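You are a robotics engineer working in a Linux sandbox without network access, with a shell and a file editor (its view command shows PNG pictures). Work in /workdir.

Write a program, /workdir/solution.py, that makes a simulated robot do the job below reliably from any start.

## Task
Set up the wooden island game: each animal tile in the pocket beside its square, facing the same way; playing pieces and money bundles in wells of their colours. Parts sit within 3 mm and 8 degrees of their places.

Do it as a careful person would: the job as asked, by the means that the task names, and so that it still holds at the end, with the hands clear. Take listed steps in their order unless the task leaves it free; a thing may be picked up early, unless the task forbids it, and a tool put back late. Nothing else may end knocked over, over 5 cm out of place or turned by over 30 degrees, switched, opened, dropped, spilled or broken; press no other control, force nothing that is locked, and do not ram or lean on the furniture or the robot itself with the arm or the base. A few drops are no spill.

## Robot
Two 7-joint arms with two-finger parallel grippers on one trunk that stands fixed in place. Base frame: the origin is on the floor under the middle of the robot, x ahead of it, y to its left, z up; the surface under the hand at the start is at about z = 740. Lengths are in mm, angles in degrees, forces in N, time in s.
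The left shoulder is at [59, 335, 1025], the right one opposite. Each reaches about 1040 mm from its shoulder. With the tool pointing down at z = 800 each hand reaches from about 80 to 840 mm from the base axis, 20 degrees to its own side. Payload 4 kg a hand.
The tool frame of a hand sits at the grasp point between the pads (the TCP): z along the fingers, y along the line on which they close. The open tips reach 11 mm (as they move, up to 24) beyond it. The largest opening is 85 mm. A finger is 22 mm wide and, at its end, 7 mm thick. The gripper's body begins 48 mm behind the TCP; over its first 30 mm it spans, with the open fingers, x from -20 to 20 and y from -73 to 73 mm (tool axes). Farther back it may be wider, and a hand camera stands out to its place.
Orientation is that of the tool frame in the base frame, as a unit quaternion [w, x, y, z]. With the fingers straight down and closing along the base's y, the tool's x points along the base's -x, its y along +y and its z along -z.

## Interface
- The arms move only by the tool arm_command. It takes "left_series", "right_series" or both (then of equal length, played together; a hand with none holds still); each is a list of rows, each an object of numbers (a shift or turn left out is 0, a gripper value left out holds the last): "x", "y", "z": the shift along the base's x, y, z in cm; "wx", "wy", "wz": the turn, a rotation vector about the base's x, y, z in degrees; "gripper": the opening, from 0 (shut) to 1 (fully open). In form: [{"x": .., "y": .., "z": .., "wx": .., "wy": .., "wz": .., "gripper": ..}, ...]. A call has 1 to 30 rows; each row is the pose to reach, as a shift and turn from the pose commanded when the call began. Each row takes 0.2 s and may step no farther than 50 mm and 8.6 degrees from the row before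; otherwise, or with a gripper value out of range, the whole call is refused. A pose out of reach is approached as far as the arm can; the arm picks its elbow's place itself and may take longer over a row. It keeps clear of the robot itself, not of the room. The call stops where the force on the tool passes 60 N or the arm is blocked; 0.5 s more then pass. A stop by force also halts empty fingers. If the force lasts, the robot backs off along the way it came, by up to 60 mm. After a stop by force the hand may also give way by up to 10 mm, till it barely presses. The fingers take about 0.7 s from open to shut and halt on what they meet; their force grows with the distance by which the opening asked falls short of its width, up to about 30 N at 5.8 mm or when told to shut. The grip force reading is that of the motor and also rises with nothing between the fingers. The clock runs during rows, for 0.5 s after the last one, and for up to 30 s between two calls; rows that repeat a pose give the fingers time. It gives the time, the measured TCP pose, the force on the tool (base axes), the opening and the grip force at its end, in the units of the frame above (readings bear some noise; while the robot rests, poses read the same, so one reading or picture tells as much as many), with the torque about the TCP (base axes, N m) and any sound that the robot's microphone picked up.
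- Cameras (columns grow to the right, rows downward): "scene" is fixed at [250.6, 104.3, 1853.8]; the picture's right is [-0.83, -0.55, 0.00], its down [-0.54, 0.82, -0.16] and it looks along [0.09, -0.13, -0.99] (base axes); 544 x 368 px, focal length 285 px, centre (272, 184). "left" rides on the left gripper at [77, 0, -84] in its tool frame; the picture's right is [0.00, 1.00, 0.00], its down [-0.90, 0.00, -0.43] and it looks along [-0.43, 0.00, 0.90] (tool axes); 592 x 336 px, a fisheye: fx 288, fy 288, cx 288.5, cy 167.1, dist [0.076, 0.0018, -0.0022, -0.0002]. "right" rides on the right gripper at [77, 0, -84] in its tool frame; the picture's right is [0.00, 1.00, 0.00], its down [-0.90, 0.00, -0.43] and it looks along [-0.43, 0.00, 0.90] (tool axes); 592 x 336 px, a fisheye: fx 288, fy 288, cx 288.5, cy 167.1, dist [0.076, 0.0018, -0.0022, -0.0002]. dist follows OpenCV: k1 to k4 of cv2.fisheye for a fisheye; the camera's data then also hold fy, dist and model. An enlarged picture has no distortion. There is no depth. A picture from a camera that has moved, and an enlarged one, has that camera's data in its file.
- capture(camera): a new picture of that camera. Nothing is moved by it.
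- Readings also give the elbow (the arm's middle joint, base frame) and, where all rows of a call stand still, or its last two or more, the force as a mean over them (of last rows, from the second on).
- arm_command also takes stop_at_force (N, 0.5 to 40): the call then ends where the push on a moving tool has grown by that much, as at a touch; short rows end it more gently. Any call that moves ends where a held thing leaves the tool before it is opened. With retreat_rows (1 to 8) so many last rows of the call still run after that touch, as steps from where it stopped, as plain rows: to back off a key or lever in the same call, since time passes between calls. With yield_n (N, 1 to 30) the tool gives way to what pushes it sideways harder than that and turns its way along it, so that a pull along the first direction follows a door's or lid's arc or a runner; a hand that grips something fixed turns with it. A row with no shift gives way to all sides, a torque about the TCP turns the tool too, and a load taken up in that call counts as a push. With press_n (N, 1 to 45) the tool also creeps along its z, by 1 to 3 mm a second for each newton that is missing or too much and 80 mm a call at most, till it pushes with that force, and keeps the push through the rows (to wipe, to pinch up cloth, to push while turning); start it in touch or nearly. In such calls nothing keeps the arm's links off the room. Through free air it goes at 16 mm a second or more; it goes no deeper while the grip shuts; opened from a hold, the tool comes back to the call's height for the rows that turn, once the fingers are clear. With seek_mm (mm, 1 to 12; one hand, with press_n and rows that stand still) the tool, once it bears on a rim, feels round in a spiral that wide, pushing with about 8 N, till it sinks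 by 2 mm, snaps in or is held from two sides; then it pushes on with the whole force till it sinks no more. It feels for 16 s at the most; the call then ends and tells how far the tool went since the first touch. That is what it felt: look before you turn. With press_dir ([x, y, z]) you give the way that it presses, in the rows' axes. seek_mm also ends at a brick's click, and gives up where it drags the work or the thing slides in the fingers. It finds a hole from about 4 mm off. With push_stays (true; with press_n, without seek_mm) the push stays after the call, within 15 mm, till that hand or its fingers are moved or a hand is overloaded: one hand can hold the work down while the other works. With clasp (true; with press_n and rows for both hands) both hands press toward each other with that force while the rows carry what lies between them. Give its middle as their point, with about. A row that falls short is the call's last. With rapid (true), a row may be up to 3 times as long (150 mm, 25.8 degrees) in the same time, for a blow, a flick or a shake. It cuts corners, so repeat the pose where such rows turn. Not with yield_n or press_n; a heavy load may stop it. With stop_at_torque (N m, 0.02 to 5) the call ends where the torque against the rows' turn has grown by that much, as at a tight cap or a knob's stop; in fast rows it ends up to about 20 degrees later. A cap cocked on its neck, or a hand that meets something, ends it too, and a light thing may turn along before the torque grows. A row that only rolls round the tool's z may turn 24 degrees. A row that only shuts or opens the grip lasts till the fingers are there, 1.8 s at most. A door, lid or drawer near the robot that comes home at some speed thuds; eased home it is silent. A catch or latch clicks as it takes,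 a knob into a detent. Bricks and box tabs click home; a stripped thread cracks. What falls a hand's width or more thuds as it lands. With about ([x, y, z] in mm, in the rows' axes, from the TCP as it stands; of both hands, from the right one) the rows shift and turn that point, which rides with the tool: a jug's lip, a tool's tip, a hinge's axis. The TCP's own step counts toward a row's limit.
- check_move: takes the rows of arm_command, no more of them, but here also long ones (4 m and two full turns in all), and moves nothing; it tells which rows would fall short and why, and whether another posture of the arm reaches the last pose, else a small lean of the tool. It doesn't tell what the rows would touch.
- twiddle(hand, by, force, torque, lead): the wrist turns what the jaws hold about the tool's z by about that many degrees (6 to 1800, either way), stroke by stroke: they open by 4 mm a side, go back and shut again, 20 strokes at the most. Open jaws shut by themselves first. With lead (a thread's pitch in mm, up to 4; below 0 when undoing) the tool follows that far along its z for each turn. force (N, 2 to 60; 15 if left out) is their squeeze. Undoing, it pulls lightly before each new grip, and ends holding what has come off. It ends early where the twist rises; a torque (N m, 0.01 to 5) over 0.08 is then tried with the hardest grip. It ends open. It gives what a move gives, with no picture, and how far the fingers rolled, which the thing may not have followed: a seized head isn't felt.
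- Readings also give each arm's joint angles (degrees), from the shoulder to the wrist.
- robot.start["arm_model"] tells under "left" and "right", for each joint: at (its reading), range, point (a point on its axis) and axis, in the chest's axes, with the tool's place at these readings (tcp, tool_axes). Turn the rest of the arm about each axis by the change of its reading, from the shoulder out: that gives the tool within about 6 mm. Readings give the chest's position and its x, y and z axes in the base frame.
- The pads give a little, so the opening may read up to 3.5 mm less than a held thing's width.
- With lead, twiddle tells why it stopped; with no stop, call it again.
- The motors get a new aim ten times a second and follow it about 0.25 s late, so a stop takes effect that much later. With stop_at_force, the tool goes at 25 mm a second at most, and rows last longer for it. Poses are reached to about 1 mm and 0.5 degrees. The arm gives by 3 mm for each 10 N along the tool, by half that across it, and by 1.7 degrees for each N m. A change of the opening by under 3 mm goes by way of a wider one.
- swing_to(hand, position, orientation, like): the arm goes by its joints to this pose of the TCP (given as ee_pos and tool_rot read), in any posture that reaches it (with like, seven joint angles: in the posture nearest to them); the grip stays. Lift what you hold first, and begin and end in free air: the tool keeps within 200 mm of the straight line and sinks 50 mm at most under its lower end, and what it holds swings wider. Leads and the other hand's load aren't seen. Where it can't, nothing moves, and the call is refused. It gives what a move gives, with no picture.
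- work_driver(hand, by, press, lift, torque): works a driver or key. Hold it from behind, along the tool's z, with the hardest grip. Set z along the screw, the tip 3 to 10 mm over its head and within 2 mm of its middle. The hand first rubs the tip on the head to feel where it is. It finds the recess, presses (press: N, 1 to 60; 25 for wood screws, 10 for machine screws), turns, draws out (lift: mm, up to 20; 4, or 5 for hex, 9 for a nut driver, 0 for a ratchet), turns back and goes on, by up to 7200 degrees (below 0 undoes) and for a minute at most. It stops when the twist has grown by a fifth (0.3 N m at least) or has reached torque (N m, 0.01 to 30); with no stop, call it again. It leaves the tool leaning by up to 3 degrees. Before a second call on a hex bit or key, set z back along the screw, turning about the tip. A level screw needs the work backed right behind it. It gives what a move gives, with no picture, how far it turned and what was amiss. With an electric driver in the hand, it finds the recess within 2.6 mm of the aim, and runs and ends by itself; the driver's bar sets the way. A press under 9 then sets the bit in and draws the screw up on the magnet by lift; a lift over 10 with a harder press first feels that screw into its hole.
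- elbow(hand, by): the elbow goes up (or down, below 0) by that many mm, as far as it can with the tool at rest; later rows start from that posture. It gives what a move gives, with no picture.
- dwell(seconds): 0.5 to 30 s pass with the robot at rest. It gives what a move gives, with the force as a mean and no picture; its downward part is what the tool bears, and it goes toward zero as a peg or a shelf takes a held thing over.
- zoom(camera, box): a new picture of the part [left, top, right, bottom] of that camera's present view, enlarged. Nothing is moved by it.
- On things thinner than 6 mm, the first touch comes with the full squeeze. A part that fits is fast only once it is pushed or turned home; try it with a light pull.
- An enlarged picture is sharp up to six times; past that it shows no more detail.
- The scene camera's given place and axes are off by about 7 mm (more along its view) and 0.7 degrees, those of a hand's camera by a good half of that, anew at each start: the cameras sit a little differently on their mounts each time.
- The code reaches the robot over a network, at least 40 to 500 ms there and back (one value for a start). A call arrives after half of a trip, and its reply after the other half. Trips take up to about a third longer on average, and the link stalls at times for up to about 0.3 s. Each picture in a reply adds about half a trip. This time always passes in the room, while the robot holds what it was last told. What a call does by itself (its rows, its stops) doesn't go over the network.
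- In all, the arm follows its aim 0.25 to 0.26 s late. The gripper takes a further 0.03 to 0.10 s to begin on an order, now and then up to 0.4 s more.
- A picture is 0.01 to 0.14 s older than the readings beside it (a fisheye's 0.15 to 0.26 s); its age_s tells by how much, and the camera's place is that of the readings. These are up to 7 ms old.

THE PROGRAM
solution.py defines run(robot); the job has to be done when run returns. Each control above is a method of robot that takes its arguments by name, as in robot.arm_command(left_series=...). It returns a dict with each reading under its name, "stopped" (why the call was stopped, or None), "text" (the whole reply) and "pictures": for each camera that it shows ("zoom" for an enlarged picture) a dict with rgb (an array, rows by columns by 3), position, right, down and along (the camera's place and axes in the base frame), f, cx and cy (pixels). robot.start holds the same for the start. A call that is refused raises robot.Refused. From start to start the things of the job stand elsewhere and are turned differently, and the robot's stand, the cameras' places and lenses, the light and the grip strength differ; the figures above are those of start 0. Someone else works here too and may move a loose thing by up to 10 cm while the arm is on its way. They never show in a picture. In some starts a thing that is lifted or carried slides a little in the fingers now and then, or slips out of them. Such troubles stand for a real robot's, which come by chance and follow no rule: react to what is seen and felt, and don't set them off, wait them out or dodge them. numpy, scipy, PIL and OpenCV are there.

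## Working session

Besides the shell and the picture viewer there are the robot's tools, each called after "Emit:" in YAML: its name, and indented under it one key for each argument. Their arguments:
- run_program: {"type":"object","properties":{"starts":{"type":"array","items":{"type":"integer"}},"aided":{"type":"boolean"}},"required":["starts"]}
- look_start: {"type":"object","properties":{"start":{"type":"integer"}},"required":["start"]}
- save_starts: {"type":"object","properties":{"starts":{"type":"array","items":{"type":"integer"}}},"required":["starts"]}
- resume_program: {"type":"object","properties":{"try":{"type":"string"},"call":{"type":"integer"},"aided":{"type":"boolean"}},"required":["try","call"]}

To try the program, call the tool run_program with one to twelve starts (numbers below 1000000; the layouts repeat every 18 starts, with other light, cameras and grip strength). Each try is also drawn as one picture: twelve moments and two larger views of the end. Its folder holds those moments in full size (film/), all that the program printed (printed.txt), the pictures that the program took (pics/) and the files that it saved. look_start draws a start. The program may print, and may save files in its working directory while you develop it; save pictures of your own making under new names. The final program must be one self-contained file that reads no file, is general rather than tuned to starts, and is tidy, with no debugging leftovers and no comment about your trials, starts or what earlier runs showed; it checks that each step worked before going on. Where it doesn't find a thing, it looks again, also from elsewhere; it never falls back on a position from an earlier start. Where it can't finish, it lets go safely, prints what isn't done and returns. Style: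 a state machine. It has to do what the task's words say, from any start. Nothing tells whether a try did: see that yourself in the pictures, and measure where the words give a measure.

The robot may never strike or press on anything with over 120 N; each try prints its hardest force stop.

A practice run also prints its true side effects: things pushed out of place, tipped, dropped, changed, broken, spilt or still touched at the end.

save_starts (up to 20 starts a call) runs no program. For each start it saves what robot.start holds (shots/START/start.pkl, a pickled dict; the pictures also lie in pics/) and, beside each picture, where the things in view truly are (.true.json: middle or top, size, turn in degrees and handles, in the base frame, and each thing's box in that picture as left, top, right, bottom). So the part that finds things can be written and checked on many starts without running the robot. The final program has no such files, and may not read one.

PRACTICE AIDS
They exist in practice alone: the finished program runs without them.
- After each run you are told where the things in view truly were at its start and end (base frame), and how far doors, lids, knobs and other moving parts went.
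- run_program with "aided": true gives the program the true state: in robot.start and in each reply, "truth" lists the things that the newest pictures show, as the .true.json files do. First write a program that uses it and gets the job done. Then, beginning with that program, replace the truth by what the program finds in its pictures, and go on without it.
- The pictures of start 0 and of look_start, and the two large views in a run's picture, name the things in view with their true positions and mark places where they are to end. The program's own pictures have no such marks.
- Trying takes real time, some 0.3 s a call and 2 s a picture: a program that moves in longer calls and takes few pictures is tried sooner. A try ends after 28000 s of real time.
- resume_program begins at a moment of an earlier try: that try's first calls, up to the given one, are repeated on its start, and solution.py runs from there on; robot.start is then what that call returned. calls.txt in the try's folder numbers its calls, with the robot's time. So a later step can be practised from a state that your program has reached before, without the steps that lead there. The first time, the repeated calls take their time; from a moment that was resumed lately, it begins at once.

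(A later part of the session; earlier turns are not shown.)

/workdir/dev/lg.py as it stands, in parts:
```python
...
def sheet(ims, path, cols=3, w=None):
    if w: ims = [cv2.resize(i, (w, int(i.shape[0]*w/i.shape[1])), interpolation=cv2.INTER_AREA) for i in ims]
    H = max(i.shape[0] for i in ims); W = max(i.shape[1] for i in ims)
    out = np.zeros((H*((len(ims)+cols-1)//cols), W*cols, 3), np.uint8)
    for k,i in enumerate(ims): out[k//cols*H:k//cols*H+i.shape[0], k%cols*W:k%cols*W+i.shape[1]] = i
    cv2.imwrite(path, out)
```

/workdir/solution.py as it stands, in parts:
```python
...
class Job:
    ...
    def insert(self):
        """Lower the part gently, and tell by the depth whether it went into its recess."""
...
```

Emit:
run_program:
  starts: [2004,2005,2006,2007,2008,2009,2010,2011,2012,2013,2014,2015]
  aided: false

```text
start 2004: the program ran to its end; ended at 1042 s after 499 calls; force stops 0; side effects: none; picture: runs/018_start2004/film.png
truly, at the start (base frame, mm): pink moth tile middle [474.0, 309.0, 755.0], turned 16.0 degrees; purple squid tile middle [572.0, -301.0, 755.0], turned -140.0 degrees; blue whale tile middle [365.0, 243.0, 755.0], turned -92.0 degrees; green turtle tile middle [404.0, -293.0, 755.0], turned -8.0 degrees; orange carp tile middle [456.0, 236.0, 755.0], turned -173.0 degrees; grey heron tile middle [334.0, -295.0, 755.0], turned -67.0 degrees; yellow fish tile middle [492.0, -468.0, 746.0], turned 99.0 degrees; teal starfish tile middle [365.0, 321.0, 755.0], turned -92.0 degrees; red beetle tile middle [445.0, -381.0, 755.0], turned -92.0 degrees; beige crab tile middle [566.0, 251.0, 755.0], turned 135.0 degrees; brown snail tile middle [362.0, 418.0, 746.0], turned -170.0 degrees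; black hen tile middle [341.0, -442.0, 752.0], turned -147.0 degrees; red playing piece middle [740.0, -305.0, 760.0], turned -73.0 degrees; yellow playing piece middle [540.0, 313.0, 769.0], turned -119.0 degrees; green playing piece middle [547.0, -472.0, 748.0], turned 4.0 degrees; blue playing piece middle [743.0, 175.0, 760.0], turned -40.0 degrees
truly, at the end (base frame, mm): pink moth tile middle [388.0, 148.0, 758.0], turned -90.0 degrees; purple squid tile middle [389.0, 86.0, 758.0], turned -90.0 degrees; blue whale tile middle [388.0, 24.0, 758.0], turned -90.0 degrees; green turtle tile middle [388.0, -38.0, 758.0], turned -90.0 degrees; orange carp tile middle [388.0, -100.0, 758.0], turned -90.0 degrees; grey heron tile middle [513.0, -215.0, 758.0], turned 0.0 degrees; yellow fish tile middle [638.0, -208.0, 758.0], turned 90.0 degrees; teal starfish tile middle [638.0, -146.0, 758.0], turned 90.0 degrees; red beetle tile middle [638.0, -84.0, 758.0], turned 90.0 degrees; beige crab tile middle [639.0, -22.0, 758.0], turned 90.0 degrees; brown snail tile middle [638.0, 40.0, 758.0], turned 90.0 degrees; black hen tile middle [513.0, 155.0, 758.0], turned -180.0 degrees; red playing piece middle [428.0, -171.0, 772.0], turned -44.0 degrees; yellow playing piece middle [428.0, -215.0, 772.0], turned -102.0 degrees; green playing piece middle [384.0, -171.0, 772.0], turned 45.0 degrees; blue playing piece middle [384.0, -215.0, 772.0], turned -41.0 degrees

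start 2005: the program ran to its end; ended at 908 s after 495 calls; force stops 0; side effects: none; picture: runs/018_start2005/film.png
truly, at the start (base frame, mm): pink moth tile middle [357.0, 389.0, 755.0], turned 179.0 degrees; purple squid tile middle [459.0, -293.0, 755.0], turned -153.0 degrees; blue whale tile middle [224.0, 354.0, 755.0], turned 156.0 degrees; green turtle tile middle [365.0, -255.0, 755.0], turned -20.0 degrees; orange carp tile middle [337.0, 284.0, 755.0], turned 1.0 degrees; grey heron tile middle [265.0, -253.0, 755.0], turned -89.0 degrees; yellow fish tile middle [416.0, -416.0, 746.0], turned 81.0 degrees; teal starfish tile middle [227.0, 446.0, 746.0], turned -7.0 degrees; red beetle tile middle [304.0, -456.0, 746.0], turned -176.0 degrees; beige crab tile middle [435.0, 314.0, 755.0], turned 96.0 degrees; brown snail tile middle [395.0, 507.0, 746.0], turned -164.0 degrees; black hen tile middle [276.0, -324.0, 755.0], turned -58.0 degrees; red playing piece middle [558.0, -334.0, 769.0], turned 153.0 degrees; yellow playing piece middle [644.0, 149.0, 760.0], turned -48.0 degrees; green playing piece middle [521.0, -313.0, 769.0], turned 163.0 degrees; blue playing piece middle [302.0, 459.0, 760.0], turned -103.0 degrees
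truly, at the end (base frame, mm): pink moth tile middle [288.0, 198.0, 758.0], turned -90.0 degrees; purple squid tile middle [288.0, 136.0, 758.0], turned -90.0 degrees; blue whale tile middle [288.0, 74.0, 758.0], turned -90.0 degrees; green turtle tile middle [288.0, 12.0, 758.0], turned -90.0 degrees; orange carp tile middle [288.0, -51.0, 758.0], turned -90.0 degrees; grey heron tile middle [413.0, -165.0, 758.0], turned 0.0 degrees; yellow fish tile middle [538.0, -158.0, 758.0], turned 90.0 degrees; teal starfish tile middle [538.0, -96.0, 758.0], turned 90.0 degrees; red beetle tile middle [538.0, -34.0, 758.0], turned 90.0 degrees; beige crab tile middle [538.0, 28.0, 758.0], turned 90.0 degrees; brown snail tile middle [538.0, 90.0, 758.0], turned 90.0 degrees; black hen tile middle [413.0, 205.0, 758.0], turned -180.0 degrees; red playing piece middle [328.0, -121.0, 772.0], turned 124.0 degrees; yellow playing piece middle [327.0, -165.0, 772.0], turned -48.0 degrees; green playing piece middle [283.0, -121.0, 772.0], turned 164.0 degrees; blue playing piece middle [284.0, -166.0, 772.0], turned -135.0 degrees

start 2006: the program ran to its end; ended at 1260 s after 598 calls; force stops 0; side effects: none; picture: runs/018_start2006/film.png
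truly, at the start (base frame, mm): pink moth tile middle [409.0, 570.0, 746.0], turned -81.0 degrees; purple squid tile middle [478.0, -168.0, 755.0], turned -147.0 degrees; blue whale tile middle [247.0, 389.0, 755.0], turned 2.0 degrees; green turtle tile middle [345.0, -153.0, 755.0], turned -87.0 degrees; orange carp tile middle [345.0, 393.0, 755.0], turned -90.0 degrees; grey heron tile middle [265.0, -153.0, 755.0], turned -89.0 degrees; yellow fish tile middle [439.0, -360.0, 746.0], turned 115.0 degrees; teal starfish tile middle [229.0, 463.0, 755.0], turned 3.0 degrees; red beetle tile middle [293.0, -361.0, 746.0], turned 0.0 degrees; beige crab tile middle [425.0, 393.0, 755.0], turned -93.0 degrees; brown snail tile middle [296.0, 569.0, 746.0], turned -94.0 degrees; black hen tile middle [233.0, -232.0, 755.0], turned -56.0 degrees; red playing piece middle [582.0, -132.0, 769.0], turned 180.0 degrees; yellow playing piece middle [631.0, 388.0, 748.0], turned -89.0 degrees; green playing piece middle [454.0, -262.0, 769.0], turned -81.0 degrees; blue playing piece middle [684.0, 469.0, 760.0], turned 60.0 degrees
truly, at the end (base frame, mm): pink moth tile middle [287.0, 298.0, 758.0], turned -90.0 degrees; purple squid tile middle [288.0, 236.0, 758.0], turned -90.0 degrees; blue whale tile middle [288.0, 174.0, 758.0], turned -90.0 degrees; green turtle tile middle [288.0, 112.0, 758.0], turned -90.0 degrees; orange carp tile middle [288.0, 50.0, 758.0], turned -90.0 degrees; grey heron tile middle [413.0, -65.0, 758.0], turned 0.0 degrees; yellow fish tile middle [539.0, -58.0, 758.0], turned 90.0 degrees; teal starfish tile middle [538.0, 5.0, 758.0], turned 90.0 degrees; red beetle tile middle [538.0, 66.0, 758.0], turned 90.0 degrees; beige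 crab tile middle [538.0, 127.0, 758.0], turned 90.0 degrees; brown snail tile middle [538.0, 189.0, 758.0], turned 90.0 degrees; black hen tile middle [414.0, 304.0, 758.0], turned 180.0 degrees; red playing piece middle [328.0, -21.0, 772.0], turned 180.0 degrees; yellow playing piece middle [329.0, -65.0, 772.0], turned 165.0 degrees; green playing piece middle [283.0, -21.0, 772.0], turned -76.0 degrees; blue playing piece middle [285.0, -65.0, 772.0], turned 30.0 degrees

start 2007: the program ran to its end; ended at 976 s after 516 calls; force stops 0; side effects: none; picture: runs/018_start2007/film.png
truly, at the start (base frame, mm): pink moth tile middle [564.0, 284.0, 755.0], turned -97.0 degrees; purple squid tile middle [475.0, -303.0, 755.0], turned -88.0 degrees; blue whale tile middle [274.0, 236.0, 754.0], turned -11.0 degrees; green turtle tile middle [413.0, -302.0, 755.0], turned -1.0 degrees; orange carp tile middle [395.0, 243.0, 755.0], turned -90.0 degrees; grey heron tile middle [315.0, -303.0, 755.0], turned -89.0 degrees; yellow fish tile middle [475.0, -381.0, 755.0], turned -86.0 degrees; teal starfish tile middle [299.0, 342.0, 755.0], turned -142.0 degrees; red beetle tile middle [395.0, -381.0, 755.0], turned -92.0 degrees; beige crab tile middle [475.0, 243.0, 755.0], turned -93.0 degrees; brown snail tile middle [411.0, 326.0, 755.0], turned 25.0 degrees; black hen tile middle [284.0, -401.0, 755.0], turned -149.0 degrees; red playing piece middle [388.0, -481.0, 760.0], turned -14.0 degrees; yellow playing piece middle [655.0, 107.0, 760.0], turned -32.0 degrees; green playing piece middle [484.0, -493.0, 760.0], turned 126.0 degrees; blue playing piece middle [461.0, 446.0, 760.0], turned -80.0 degrees
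truly, at the end (base frame, mm): pink moth tile middle [338.0, 148.0, 758.0], turned -90.0 degrees; purple squid tile middle [338.0, 86.0, 758.0], turned -90.0 degrees; blue whale tile middle [338.0, 24.0, 758.0], turned -90.0 degrees; green turtle tile middle [337.0, -38.0, 758.0], turned -90.0 degrees; orange carp tile middle [338.0, -100.0, 758.0], turned -90.0 degrees; grey heron tile middle [463.0, -215.0, 758.0], turned 0.0 degrees; yellow fish tile middle [588.0, -208.0, 758.0], turned 90.0 degrees; teal starfish tile middle [588.0, -146.0, 758.0], turned 90.0 degrees; red beetle tile middle [589.0, -83.0, 758.0], turned 90.0 degrees; beige crab tile middle [588.0, -22.0, 758.0], turned 90.0 degrees; brown snail tile middle [589.0, 40.0, 758.0], turned 90.0 degrees; black hen tile middle [463.0, 155.0, 758.0], turned -180.0 degrees; red playing piece middle [377.0, -172.0, 772.0], turned -15.0 degrees; yellow playing piece middle [378.0, -215.0, 772.0], turned -62.0 degrees; green playing piece middle [333.0, -171.0, 772.0], turned 128.0 degrees; blue playing piece middle [334.0, -216.0, 772.0], turned -79.0 degrees

start 2008: the program ran to its end; ended at 952 s after 504 calls; force stops 0; side effects: none; picture: runs/018_start2008/film.png
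truly, at the start (base frame, mm): pink moth tile middle [422.0, 303.0, 755.0], turned -74.0 degrees; purple squid tile middle [425.0, -303.0, 755.0], turned -88.0 degrees; blue whale tile middle [251.0, 238.0, 755.0], turned -9.0 degrees; green turtle tile middle [345.0, -303.0, 755.0], turned -87.0 degrees; orange carp tile middle [345.0, 243.0, 755.0], turned -90.0 degrees; grey heron tile middle [265.0, -303.0, 755.0], turned -89.0 degrees; yellow fish tile middle [502.0, -321.0, 755.0], turned 63.0 degrees; teal starfish tile middle [231.0, 379.0, 752.0], turned -167.0 degrees; red beetle tile middle [345.0, -381.0, 755.0], turned -92.0 degrees; beige crab tile middle [425.0, 243.0, 755.0], turned -93.0 degrees; brown snail tile middle [408.0, 428.0, 746.0], turned -115.0 degrees; black hen tile middle [251.0, -491.0, 746.0], turned 131.0 degrees; red playing piece middle [653.0, -69.0, 760.0], turned -3.0 degrees; yellow playing piece middle [677.0, 284.0, 760.0], turned 104.0 degrees; green playing piece middle [581.0, -393.0, 769.0], turned 158.0 degrees; blue playing piece middle [634.0, 312.0, 760.0], turned -134.0 degrees
truly, at the end (base frame, mm): pink moth tile middle [288.0, 148.0, 758.0], turned -90.0 degrees; purple squid tile middle [288.0, 86.0, 758.0], turned -90.0 degrees; blue whale tile middle [288.0, 24.0, 758.0], turned -90.0 degrees; green turtle tile middle [287.0, -38.0, 758.0], turned -90.0 degrees; orange carp tile middle [288.0, -101.0, 758.0], turned -90.0 degrees; grey heron tile middle [413.0, -215.0, 758.0], turned 0.0 degrees; yellow fish tile middle [538.0, -208.0, 758.0], turned 90.0 degrees; teal starfish tile middle [538.0, -146.0, 758.0], turned 90.0 degrees; red beetle tile middle [538.0, -84.0, 758.0], turned 90.0 degrees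; beige crab tile middle [538.0, -22.0, 758.0], turned 90.0 degrees; brown snail tile middle [538.0, 40.0, 758.0], turned 90.0 degrees; black hen tile middle [413.0, 155.0, 758.0], turned -180.0 degrees; red playing piece middle [328.0, -171.0, 772.0], turned -4.0 degrees; yellow playing piece middle [328.0, -216.0, 772.0], turned 75.0 degrees; green playing piece middle [284.0, -172.0, 772.0], turned -169.0 degrees; blue playing piece middle [284.0, -215.0, 772.0], turned -135.0 degrees

start 2009: the program ran to its end; ended at 1108 s after 542 calls; force stops 0; side effects: none; picture: runs/018_start2009/film.png
truly, at the start (base frame, mm): pink moth tile middle [447.0, 441.0, 746.0], turned -33.0 degrees; purple squid tile middle [525.0, -303.0, 755.0], turned -88.0 degrees; blue whale tile middle [342.0, 245.0, 755.0], turned 166.0 degrees; green turtle tile middle [445.0, -303.0, 755.0], turned -87.0 degrees; orange carp tile middle [445.0, 243.0, 755.0], turned -90.0 degrees; grey heron tile middle [365.0, -303.0, 755.0], turned -89.0 degrees; yellow fish tile middle [548.0, -458.0, 746.0], turned 177.0 degrees; teal starfish tile middle [369.0, 343.0, 755.0], turned -20.0 degrees; red beetle tile middle [399.0, -522.0, 746.0], turned -28.0 degrees; beige crab tile middle [525.0, 243.0, 755.0], turned -93.0 degrees; brown snail tile middle [466.0, 308.0, 755.0], turned -168.0 degrees; black hen tile middle [365.0, -381.0, 755.0], turned -93.0 degrees; red playing piece middle [579.0, -371.0, 769.0], turned -21.0 degrees; yellow playing piece middle [760.0, 208.0, 760.0], turned 18.0 degrees; green playing piece middle [763.0, -310.0, 760.0], turned 161.0 degrees; blue playing piece middle [748.0, 287.0, 760.0], turned 69.0 degrees
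truly, at the end (base frame, mm): pink moth tile middle [388.0, 148.0, 758.0], turned -90.0 degrees; purple squid tile middle [387.0, 86.0, 758.0], turned -90.0 degrees; blue whale tile middle [389.0, 24.0, 758.0], turned -90.0 degrees; green turtle tile middle [388.0, -37.0, 758.0], turned -90.0 degrees; orange carp tile middle [388.0, -99.0, 758.0], turned -90.0 degrees; grey heron tile middle [513.0, -215.0, 758.0], turned 0.0 degrees; yellow fish tile middle [638.0, -207.0, 758.0], turned 90.0 degrees; teal starfish tile middle [638.0, -146.0, 758.0], turned 90.0 degrees; red beetle tile middle [638.0, -84.0, 758.0], turned 90.0 degrees; beige crab tile middle [638.0, -21.0, 758.0], turned 90.0 degrees; brown snail tile middle [639.0, 40.0, 758.0], turned 90.0 degrees; black hen tile middle [513.0, 155.0, 758.0], turned 180.0 degrees; red playing piece middle [428.0, -170.0, 772.0], turned -19.0 degrees; yellow playing piece middle [428.0, -215.0, 772.0], turned 17.0 degrees; green playing piece middle [384.0, -171.0, 772.0], turned 162.0 degrees; blue playing piece middle [384.0, -215.0, 772.0], turned 77.0 degrees

start 2010: the program ran to its end; ended at 1009 s after 523 calls; force stops 0; side effects: none; picture: runs/018_start2010/film.png
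truly, at the start (base frame, mm): pink moth tile middle [525.0, 371.0, 755.0], turned -94.0 degrees; purple squid tile middle [534.0, -303.0, 755.0], turned -96.0 degrees; blue whale tile middle [368.0, 283.0, 755.0], turned 106.0 degrees; green turtle tile middle [445.0, -253.0, 755.0], turned -87.0 degrees; orange carp tile middle [445.0, 293.0, 755.0], turned -90.0 degrees; grey heron tile middle [322.0, -294.0, 754.0], turned 88.0 degrees; yellow fish tile middle [489.0, -428.0, 746.0], turned -90.0 degrees; teal starfish tile middle [335.0, 370.0, 755.0], turned 115.0 degrees; red beetle tile middle [445.0, -331.0, 755.0], turned -92.0 degrees; beige crab tile middle [525.0, 293.0, 755.0], turned -93.0 degrees; brown snail tile middle [415.0, 397.0, 755.0], turned 139.0 degrees; black hen tile middle [343.0, -432.0, 746.0], turned -10.0 degrees; red playing piece middle [731.0, -55.0, 760.0], turned -40.0 degrees; yellow playing piece middle [656.0, 266.0, 769.0], turned 110.0 degrees; green playing piece middle [775.0, -323.0, 760.0], turned 15.0 degrees; blue playing piece middle [515.0, 436.0, 760.0], turned -16.0 degrees
truly, at the end (base frame, mm): pink moth tile middle [388.0, 198.0, 758.0], turned -90.0 degrees; purple squid tile middle [388.0, 136.0, 758.0], turned -90.0 degrees; blue whale tile middle [388.0, 74.0, 758.0], turned -90.0 degrees; green turtle tile middle [388.0, 12.0, 758.0], turned -90.0 degrees; orange carp tile middle [388.0, -50.0, 758.0], turned -90.0 degrees; grey heron tile middle [513.0, -165.0, 758.0], turned 0.0 degrees; yellow fish tile middle [638.0, -159.0, 758.0], turned 90.0 degrees; teal starfish tile middle [638.0, -96.0, 758.0], turned 90.0 degrees; red beetle tile middle [637.0, -34.0, 758.0], turned 90.0 degrees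; beige crab tile middle [638.0, 28.0, 758.0], turned 90.0 degrees; brown snail tile middle [639.0, 90.0, 758.0], turned 90.0 degrees; black hen tile middle [514.0, 205.0, 758.0], turned 180.0 degrees; red playing piece middle [428.0, -120.0, 772.0], turned -10.0 degrees; yellow playing piece middle [428.0, -166.0, 772.0], turned 109.0 degrees; green playing piece middle [384.0, -121.0, 772.0], turned 15.0 degrees; blue playing piece middle [384.0, -165.0, 772.0], turned -15.0 degrees

start 2011: the program ran to its end; ended at 965 s after 493 calls; force stops 0; side effects: none; picture: runs/018_start2011/film.png
truly, at the start (base frame, mm): pink moth tile middle [546.0, 467.0, 754.0], turned 21.0 degrees; purple squid tile middle [525.0, -203.0, 755.0], turned -88.0 degrees; blue whale tile middle [365.0, 343.0, 755.0], turned -92.0 degrees; green turtle tile middle [445.0, -203.0, 755.0], turned -87.0 degrees; orange carp tile middle [445.0, 343.0, 755.0], turned -90.0 degrees; grey heron tile middle [345.0, -199.0, 755.0], turned 166.0 degrees; yellow fish tile middle [539.0, -383.0, 746.0], turned 21.0 degrees; teal starfish tile middle [344.0, 537.0, 746.0], turned 172.0 degrees; red beetle tile middle [445.0, -281.0, 755.0], turned -92.0 degrees; beige crab tile middle [525.0, 343.0, 755.0], turned -93.0 degrees; brown snail tile middle [427.0, 477.0, 752.0], turned 5.0 degrees; black hen tile middle [365.0, -281.0, 755.0], turned -93.0 degrees; red playing piece middle [718.0, -67.0, 760.0], turned -87.0 degrees; yellow playing piece middle [787.0, 429.0, 760.0], turned -150.0 degrees; green playing piece middle [731.0, -155.0, 760.0], turned 36.0 degrees; blue playing piece middle [611.0, 356.0, 769.0], turned 119.0 degrees
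truly, at the end (base frame, mm): pink moth tile middle [388.0, 248.0, 758.0], turned -90.0 degrees; purple squid tile middle [389.0, 186.0, 758.0], turned -90.0 degrees; blue whale tile middle [388.0, 124.0, 758.0], turned -90.0 degrees; green turtle tile middle [388.0, 62.0, 758.0], turned -90.0 degrees; orange carp tile middle [387.0, 0.0, 758.0], turned -90.0 degrees; grey heron tile middle [513.0, -115.0, 758.0], turned 0.0 degrees; yellow fish tile middle [637.0, -107.0, 758.0], turned 90.0 degrees; teal starfish tile middle [638.0, -46.0, 758.0], turned 90.0 degrees; red beetle tile middle [638.0, 16.0, 758.0], turned 90.0 degrees; beige crab tile middle [638.0, 79.0, 758.0], turned 91.0 degrees; brown snail tile middle [638.0, 140.0, 758.0], turned 90.0 degrees; black hen tile middle [513.0, 255.0, 758.0], turned 180.0 degrees; red playing piece middle [428.0, -71.0, 772.0], turned -85.0 degrees; yellow playing piece middle [427.0, -115.0, 772.0], turned -180.0 degrees; green playing piece middle [384.0, -71.0, 772.0], turned 38.0 degrees; blue playing piece middle [384.0, -115.0, 772.0], turned 119.0 degrees

start 2012: the program ran to its end; ended at 972 s after 526 calls; force stops 0; side effects: none; picture: runs/018_start2012/film.png
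truly, at the start (base frame, mm): pink moth tile middle [475.0, 371.0, 755.0], turned -94.0 degrees; purple squid tile middle [477.0, -271.0, 755.0], turned -60.0 degrees; blue whale tile middle [312.0, 304.0, 755.0], turned 58.0 degrees; green turtle tile middle [365.0, -269.0, 755.0], turned -103.0 degrees; orange carp tile middle [395.0, 293.0, 755.0], turned -90.0 degrees; grey heron tile middle [285.0, -246.0, 755.0], turned 12.0 degrees; yellow fish tile middle [462.0, -380.0, 753.0], turned -177.0 degrees; teal starfish tile middle [342.0, 439.0, 751.0], turned 49.0 degrees; red beetle tile middle [395.0, -331.0, 755.0], turned -92.0 degrees; beige crab tile middle [475.0, 293.0, 755.0], turned -93.0 degrees; brown snail tile middle [395.0, 371.0, 755.0], turned -89.0 degrees; black hen tile middle [338.0, -396.0, 751.0], turned -121.0 degrees; red playing piece middle [725.0, 94.0, 760.0], turned 47.0 degrees; yellow playing piece middle [776.0, 69.0, 760.0], turned -31.0 degrees; green playing piece middle [466.0, -460.0, 760.0], turned -162.0 degrees; blue playing piece middle [707.0, 229.0, 760.0], turned -65.0 degrees
truly, at the end (base frame, mm): pink moth tile middle [338.0, 199.0, 758.0], turned -90.0 degrees; purple squid tile middle [338.0, 136.0, 758.0], turned -90.0 degrees; blue whale tile middle [338.0, 74.0, 758.0], turned -90.0 degrees; green turtle tile middle [338.0, 12.0, 758.0], turned -90.0 degrees; orange carp tile middle [338.0, -50.0, 758.0], turned -90.0 degrees; grey heron tile middle [463.0, -165.0, 758.0], turned 0.0 degrees; yellow fish tile middle [588.0, -158.0, 758.0], turned 90.0 degrees; teal starfish tile middle [588.0, -96.0, 758.0], turned 90.0 degrees; red beetle tile middle [588.0, -34.0, 758.0], turned 90.0 degrees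; beige crab tile middle [588.0, 28.0, 758.0], turned 90.0 degrees; brown snail tile middle [588.0, 90.0, 758.0], turned 90.0 degrees; black hen tile middle [463.0, 205.0, 758.0], turned 180.0 degrees; red playing piece middle [378.0, -120.0, 772.0], turned 47.0 degrees; yellow playing piece middle [378.0, -165.0, 772.0], turned -2.0 degrees; green playing piece middle [334.0, -121.0, 772.0], turned -163.0 degrees; blue playing piece middle [334.0, -166.0, 772.0], turned -65.0 degrees

start 2013: the program ran to its end; ended at 1099 s after 550 calls; force stops 0; side effects: none; picture: runs/018_start2013/film.png
truly, at the start (base frame, mm): pink moth tile middle [425.0, 371.0, 755.0], turned -94.0 degrees; purple squid tile middle [425.0, -253.0, 755.0], turned -88.0 degrees; blue whale tile middle [261.0, 317.0, 755.0], turned -120.0 degrees; green turtle tile middle [345.0, -253.0, 755.0], turned -87.0 degrees; orange carp tile middle [345.0, 293.0, 755.0], turned -90.0 degrees; grey heron tile middle [265.0, -253.0, 755.0], turned -89.0 degrees; yellow fish tile middle [371.0, -398.0, 746.0], turned -85.0 degrees; teal starfish tile middle [265.0, 406.0, 755.0], turned 52.0 degrees; red beetle tile middle [345.0, -331.0, 755.0], turned -92.0 degrees; beige crab tile middle [513.0, 339.0, 755.0], turned -122.0 degrees; brown snail tile middle [348.0, 360.0, 755.0], turned -126.0 degrees; black hen tile middle [317.0, -472.0, 746.0], turned -41.0 degrees; red playing piece middle [439.0, -434.0, 760.0], turned 171.0 degrees; yellow playing piece middle [683.0, 60.0, 760.0], turned 159.0 degrees; green playing piece middle [432.0, -401.0, 748.0], turned 1.0 degrees; blue playing piece middle [413.0, 315.0, 769.0], turned -76.0 degrees
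truly, at the end (base frame, mm): pink moth tile middle [288.0, 198.0, 758.0], turned -90.0 degrees; purple squid tile middle [288.0, 136.0, 758.0], turned -90.0 degrees; blue whale tile middle [289.0, 74.0, 758.0], turned -90.0 degrees; green turtle tile middle [288.0, 12.0, 758.0], turned -90.0 degrees; orange carp tile middle [288.0, -50.0, 758.0], turned -90.0 degrees; grey heron tile middle [413.0, -165.0, 758.0], turned 0.0 degrees; yellow fish tile middle [538.0, -158.0, 758.0], turned 90.0 degrees; teal starfish tile middle [538.0, -96.0, 758.0], turned 90.0 degrees; red beetle tile middle [538.0, -34.0, 758.0], turned 90.0 degrees; beige crab tile middle [538.0, 28.0, 758.0], turned 90.0 degrees; brown snail tile middle [539.0, 90.0, 758.0], turned 90.0 degrees; black hen tile middle [414.0, 205.0, 758.0], turned 180.0 degrees; red playing piece middle [329.0, -120.0, 772.0], turned 169.0 degrees; yellow playing piece middle [328.0, -165.0, 772.0], turned 130.0 degrees; green playing piece middle [284.0, -121.0, 772.0], turned 136.0 degrees; blue playing piece middle [284.0, -166.0, 772.0], turned -75.0 degrees

start 2014: the program ran to its end; ended at 1215 s after 507 calls; force stops 0; side effects: none; picture: runs/018_start2014/film.png
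truly, at the start (base frame, mm): pink moth tile middle [451.0, 583.0, 746.0], turned 173.0 degrees; purple squid tile middle [425.0, -153.0, 755.0], turned -88.0 degrees; blue whale tile middle [213.0, 376.0, 752.0], turned -174.0 degrees; green turtle tile middle [345.0, -153.0, 755.0], turned -87.0 degrees; orange carp tile middle [345.0, 393.0, 755.0], turned -90.0 degrees; grey heron tile middle [265.0, -153.0, 755.0], turned -89.0 degrees; yellow fish tile middle [529.0, -223.0, 755.0], turned -118.0 degrees; teal starfish tile middle [250.0, 463.0, 755.0], turned -88.0 degrees; red beetle tile middle [345.0, -231.0, 755.0], turned -92.0 degrees; beige crab tile middle [425.0, 393.0, 755.0], turned -93.0 degrees; brown snail tile middle [325.0, 567.0, 746.0], turned -113.0 degrees; black hen tile middle [265.0, -291.0, 746.0], turned 86.0 degrees; red playing piece middle [665.0, -36.0, 760.0], turned 39.0 degrees; yellow playing piece middle [622.0, 31.0, 760.0], turned -9.0 degrees; green playing piece middle [373.0, -326.0, 760.0], turned 145.0 degrees; blue playing piece middle [622.0, 304.0, 760.0], turned -100.0 degrees
truly, at the end (base frame, mm): pink moth tile middle [289.0, 298.0, 758.0], turned -90.0 degrees; purple squid tile middle [288.0, 235.0, 758.0], turned -90.0 degrees; blue whale tile middle [288.0, 174.0, 758.0], turned -90.0 degrees; green turtle tile middle [288.0, 112.0, 758.0], turned -90.0 degrees; orange carp tile middle [288.0, 50.0, 758.0], turned -90.0 degrees; grey heron tile middle [413.0, -65.0, 758.0], turned 0.0 degrees; yellow fish tile middle [538.0, -58.0, 758.0], turned 90.0 degrees; teal starfish tile middle [539.0, 3.0, 758.0], turned 90.0 degrees; red beetle tile middle [538.0, 66.0, 758.0], turned 90.0 degrees;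 beige crab tile middle [538.0, 128.0, 758.0], turned 90.0 degrees; brown snail tile middle [538.0, 190.0, 758.0], turned 90.0 degrees; black hen tile middle [413.0, 305.0, 758.0], turned -180.0 degrees; red playing piece middle [328.0, -21.0, 772.0], turned 42.0 degrees; yellow playing piece middle [328.0, -66.0, 772.0], turned -10.0 degrees; green playing piece middle [284.0, -21.0, 772.0], turned 144.0 degrees; blue playing piece middle [284.0, -65.0, 772.0], turned -101.0 degrees

start 2015: the program ran to its end; ended at 1039 s after 493 calls; force stops 0; side effects: none; picture: runs/018_start2015/film.png
truly, at the start (base frame, mm): pink moth tile middle [424.0, 496.0, 746.0], turned -5.0 degrees; purple squid tile middle [422.0, -286.0, 755.0], turned -15.0 degrees; blue whale tile middle [265.0, 293.0, 755.0], turned -92.0 degrees; green turtle tile middle [345.0, -253.0, 755.0], turned -87.0 degrees; orange carp tile middle [345.0, 293.0, 755.0], turned -90.0 degrees; grey heron tile middle [265.0, -253.0, 755.0], turned -89.0 degrees; yellow fish tile middle [447.0, -459.0, 746.0], turned -153.0 degrees; teal starfish tile middle [265.0, 371.0, 755.0], turned -92.0 degrees; red beetle tile middle [319.0, -441.0, 746.0], turned -171.0 degrees; beige crab tile middle [425.0, 293.0, 755.0], turned -93.0 degrees; brown snail tile middle [345.0, 371.0, 755.0], turned -89.0 degrees; black hen tile middle [268.0, -355.0, 755.0], turned -40.0 degrees; red playing piece middle [609.0, 29.0, 760.0], turned 178.0 degrees; yellow playing piece middle [588.0, 291.0, 769.0], turned 67.0 degrees; green playing piece middle [480.0, -283.0, 769.0], turned -56.0 degrees; blue playing piece middle [634.0, 148.0, 760.0], turned 117.0 degrees
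truly, at the end (base frame, mm): pink moth tile middle [288.0, 198.0, 758.0], turned -90.0 degrees; purple squid tile middle [288.0, 136.0, 758.0], turned -90.0 degrees; blue whale tile middle [287.0, 74.0, 758.0], turned -90.0 degrees; green turtle tile middle [288.0, 12.0, 758.0], turned -90.0 degrees; orange carp tile middle [288.0, -50.0, 758.0], turned -90.0 degrees; grey heron tile middle [413.0, -165.0, 758.0], turned 0.0 degrees; yellow fish tile middle [538.0, -159.0, 758.0], turned 90.0 degrees; teal starfish tile middle [538.0, -96.0, 758.0], turned 90.0 degrees; red beetle tile middle [538.0, -34.0, 758.0], turned 90.0 degrees; beige crab tile middle [539.0, 28.0, 758.0], turned 90.0 degrees; brown snail tile middle [538.0, 90.0, 758.0], turned 90.0 degrees; black hen tile middle [413.0, 205.0, 758.0], turned -180.0 degrees; red playing piece middle [328.0, -121.0, 772.0], turned 178.0 degrees; yellow playing piece middle [328.0, -165.0, 772.0], turned 38.0 degrees; green playing piece middle [284.0, -121.0, 772.0], turned -54.0 degrees; blue playing piece middle [285.0, -165.0, 772.0], turned 116.0 degrees
```

```bash
cd /workdir; cmp solution.py runs/018_start2004/solution.py && echo "same file"; echo printed:; cat runs/018_*/printed.txt; python3 dev/t4.py 018_; cp pics/s1.png pics/s2.png; python3 - <<'E'
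import glob,os,cv2,numpy as np,sys,re
sys.path.insert(0,'dev')
from lg import sheet
ims=[]
for d in sorted(glob.glob('/workdir/runs/018_*')):
    L=[l.split() for l in open(d+'/calls.txt') if l[0].isdigit()]
    s=''.join(dict(arm_command='a',check_move='C',dwell='d',swing_to='s',zoom='z')[l[3]] for l in L)
    pics=sorted(glob.glob(d+'/pics/*_zoom.png'),key=lambda f:int(os.path.basename(f).split('_')[0]))
    print(d[-4:],'carries',s.count('C'))
    for i,c in enumerate(s):
        if c=='C' and not re.match('Ca+dzsa',s[i:i+16]):
            k=s[:i].count('z'); print('   ',i+1,L[i][1],s[i:i+26],k)
            for j in (k-1,k,k+1):
                im=cv2.resize(cv2.imread(pics[j]),(280,280)); cv2.putText(im,'%s %d'%(d[-4:],j),(5,20),0,.6,(0,0,0),4); cv2.putText(im,'%s %d'%(d[-4:],j),(5,20),0,.6,(255,255,255),1); ims.append(im)
sheet(ims,'pics/s1.png',6)
E
```

```text
same file
printed:
2004 carries 21
    333 711.4 CadzaaaaasadzaaaCadzsaaaad 59
2005 carries 20
2006 carries 23
    126 328.0 CaaaadzssadzaaaaCadzsaaaad 26
    357 781.2 CadzaaaaassadzaaaaCadzsaaa 63
    394 864.1 CaaaadzadzaaaaCadzsaaaadza 68
2007 carries 20
2008 carries 21
    278 542.6 CaaaasdzadzaaaCadzsaaaadza 50
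2009 carries 22
    81 202.8 CaaaasdzsadzaaaCadzsaaaadz 20
    115 269.9 Caaaasdzadzadzsdzsadzasdzs 25
2010 carries 20
2011 carries 20
2012 carries 20
2013 carries 22
    339 712.1 CadzaaaaasadzaaaaCaadzaaaa 58
    356 755.7 CaadzaaaaasadzaaaaCadzsaaa 60
2014 carries 20
2015 carries 20
```

View /workdir/pics/s2.png

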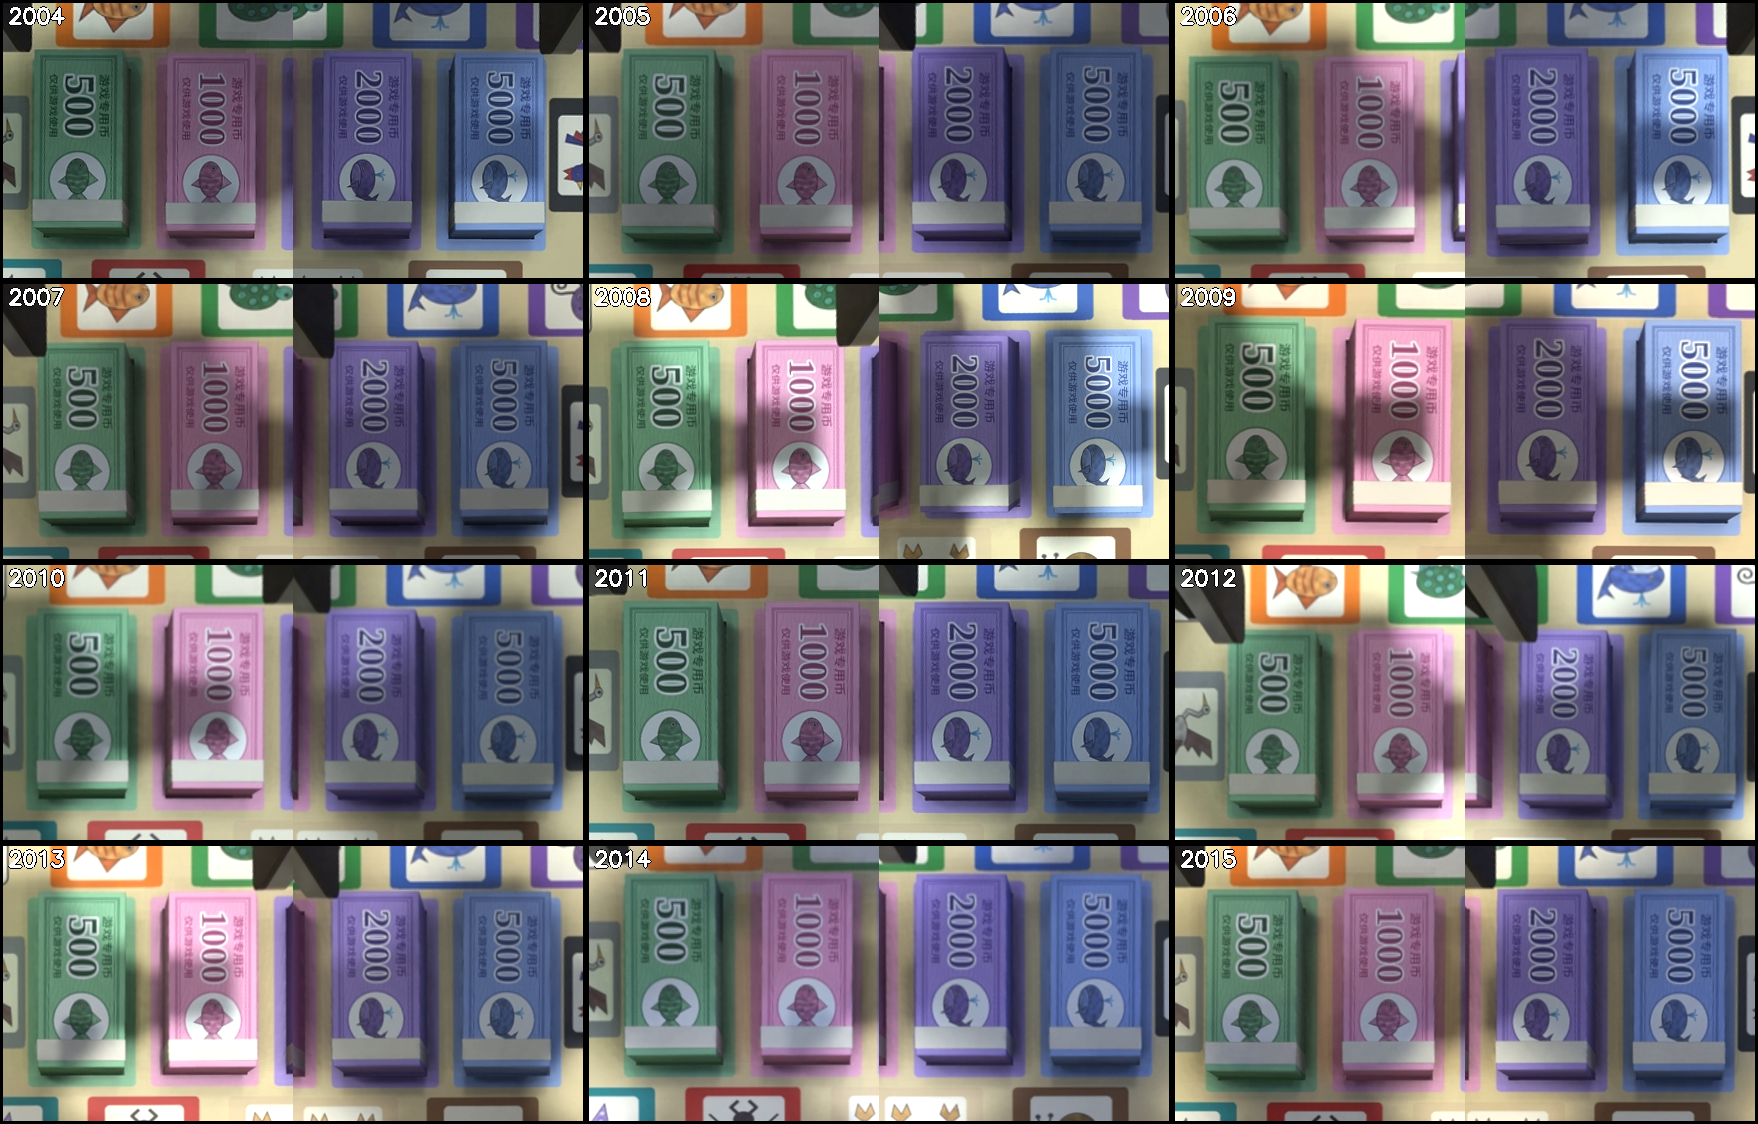

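View /workdir/pics/s1.png

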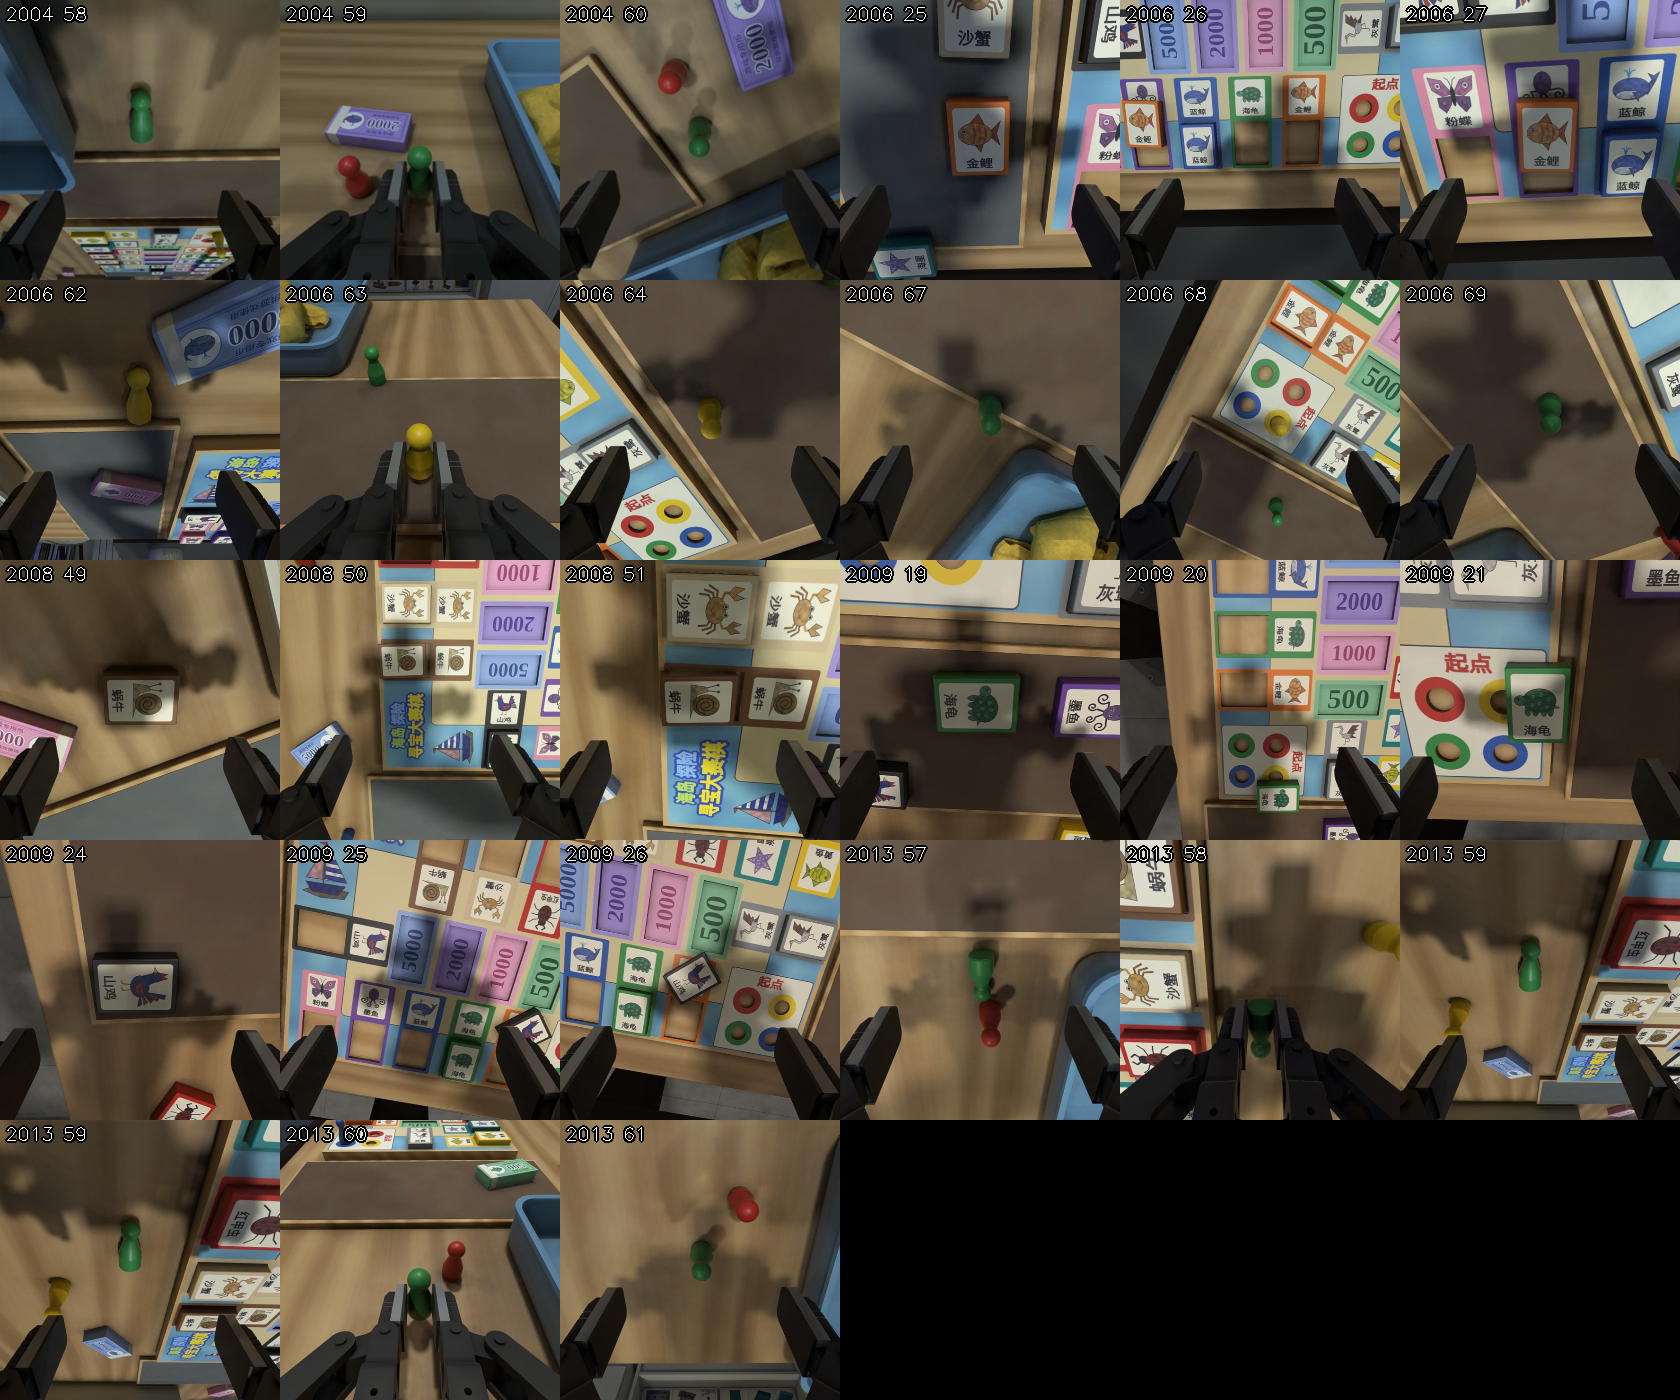

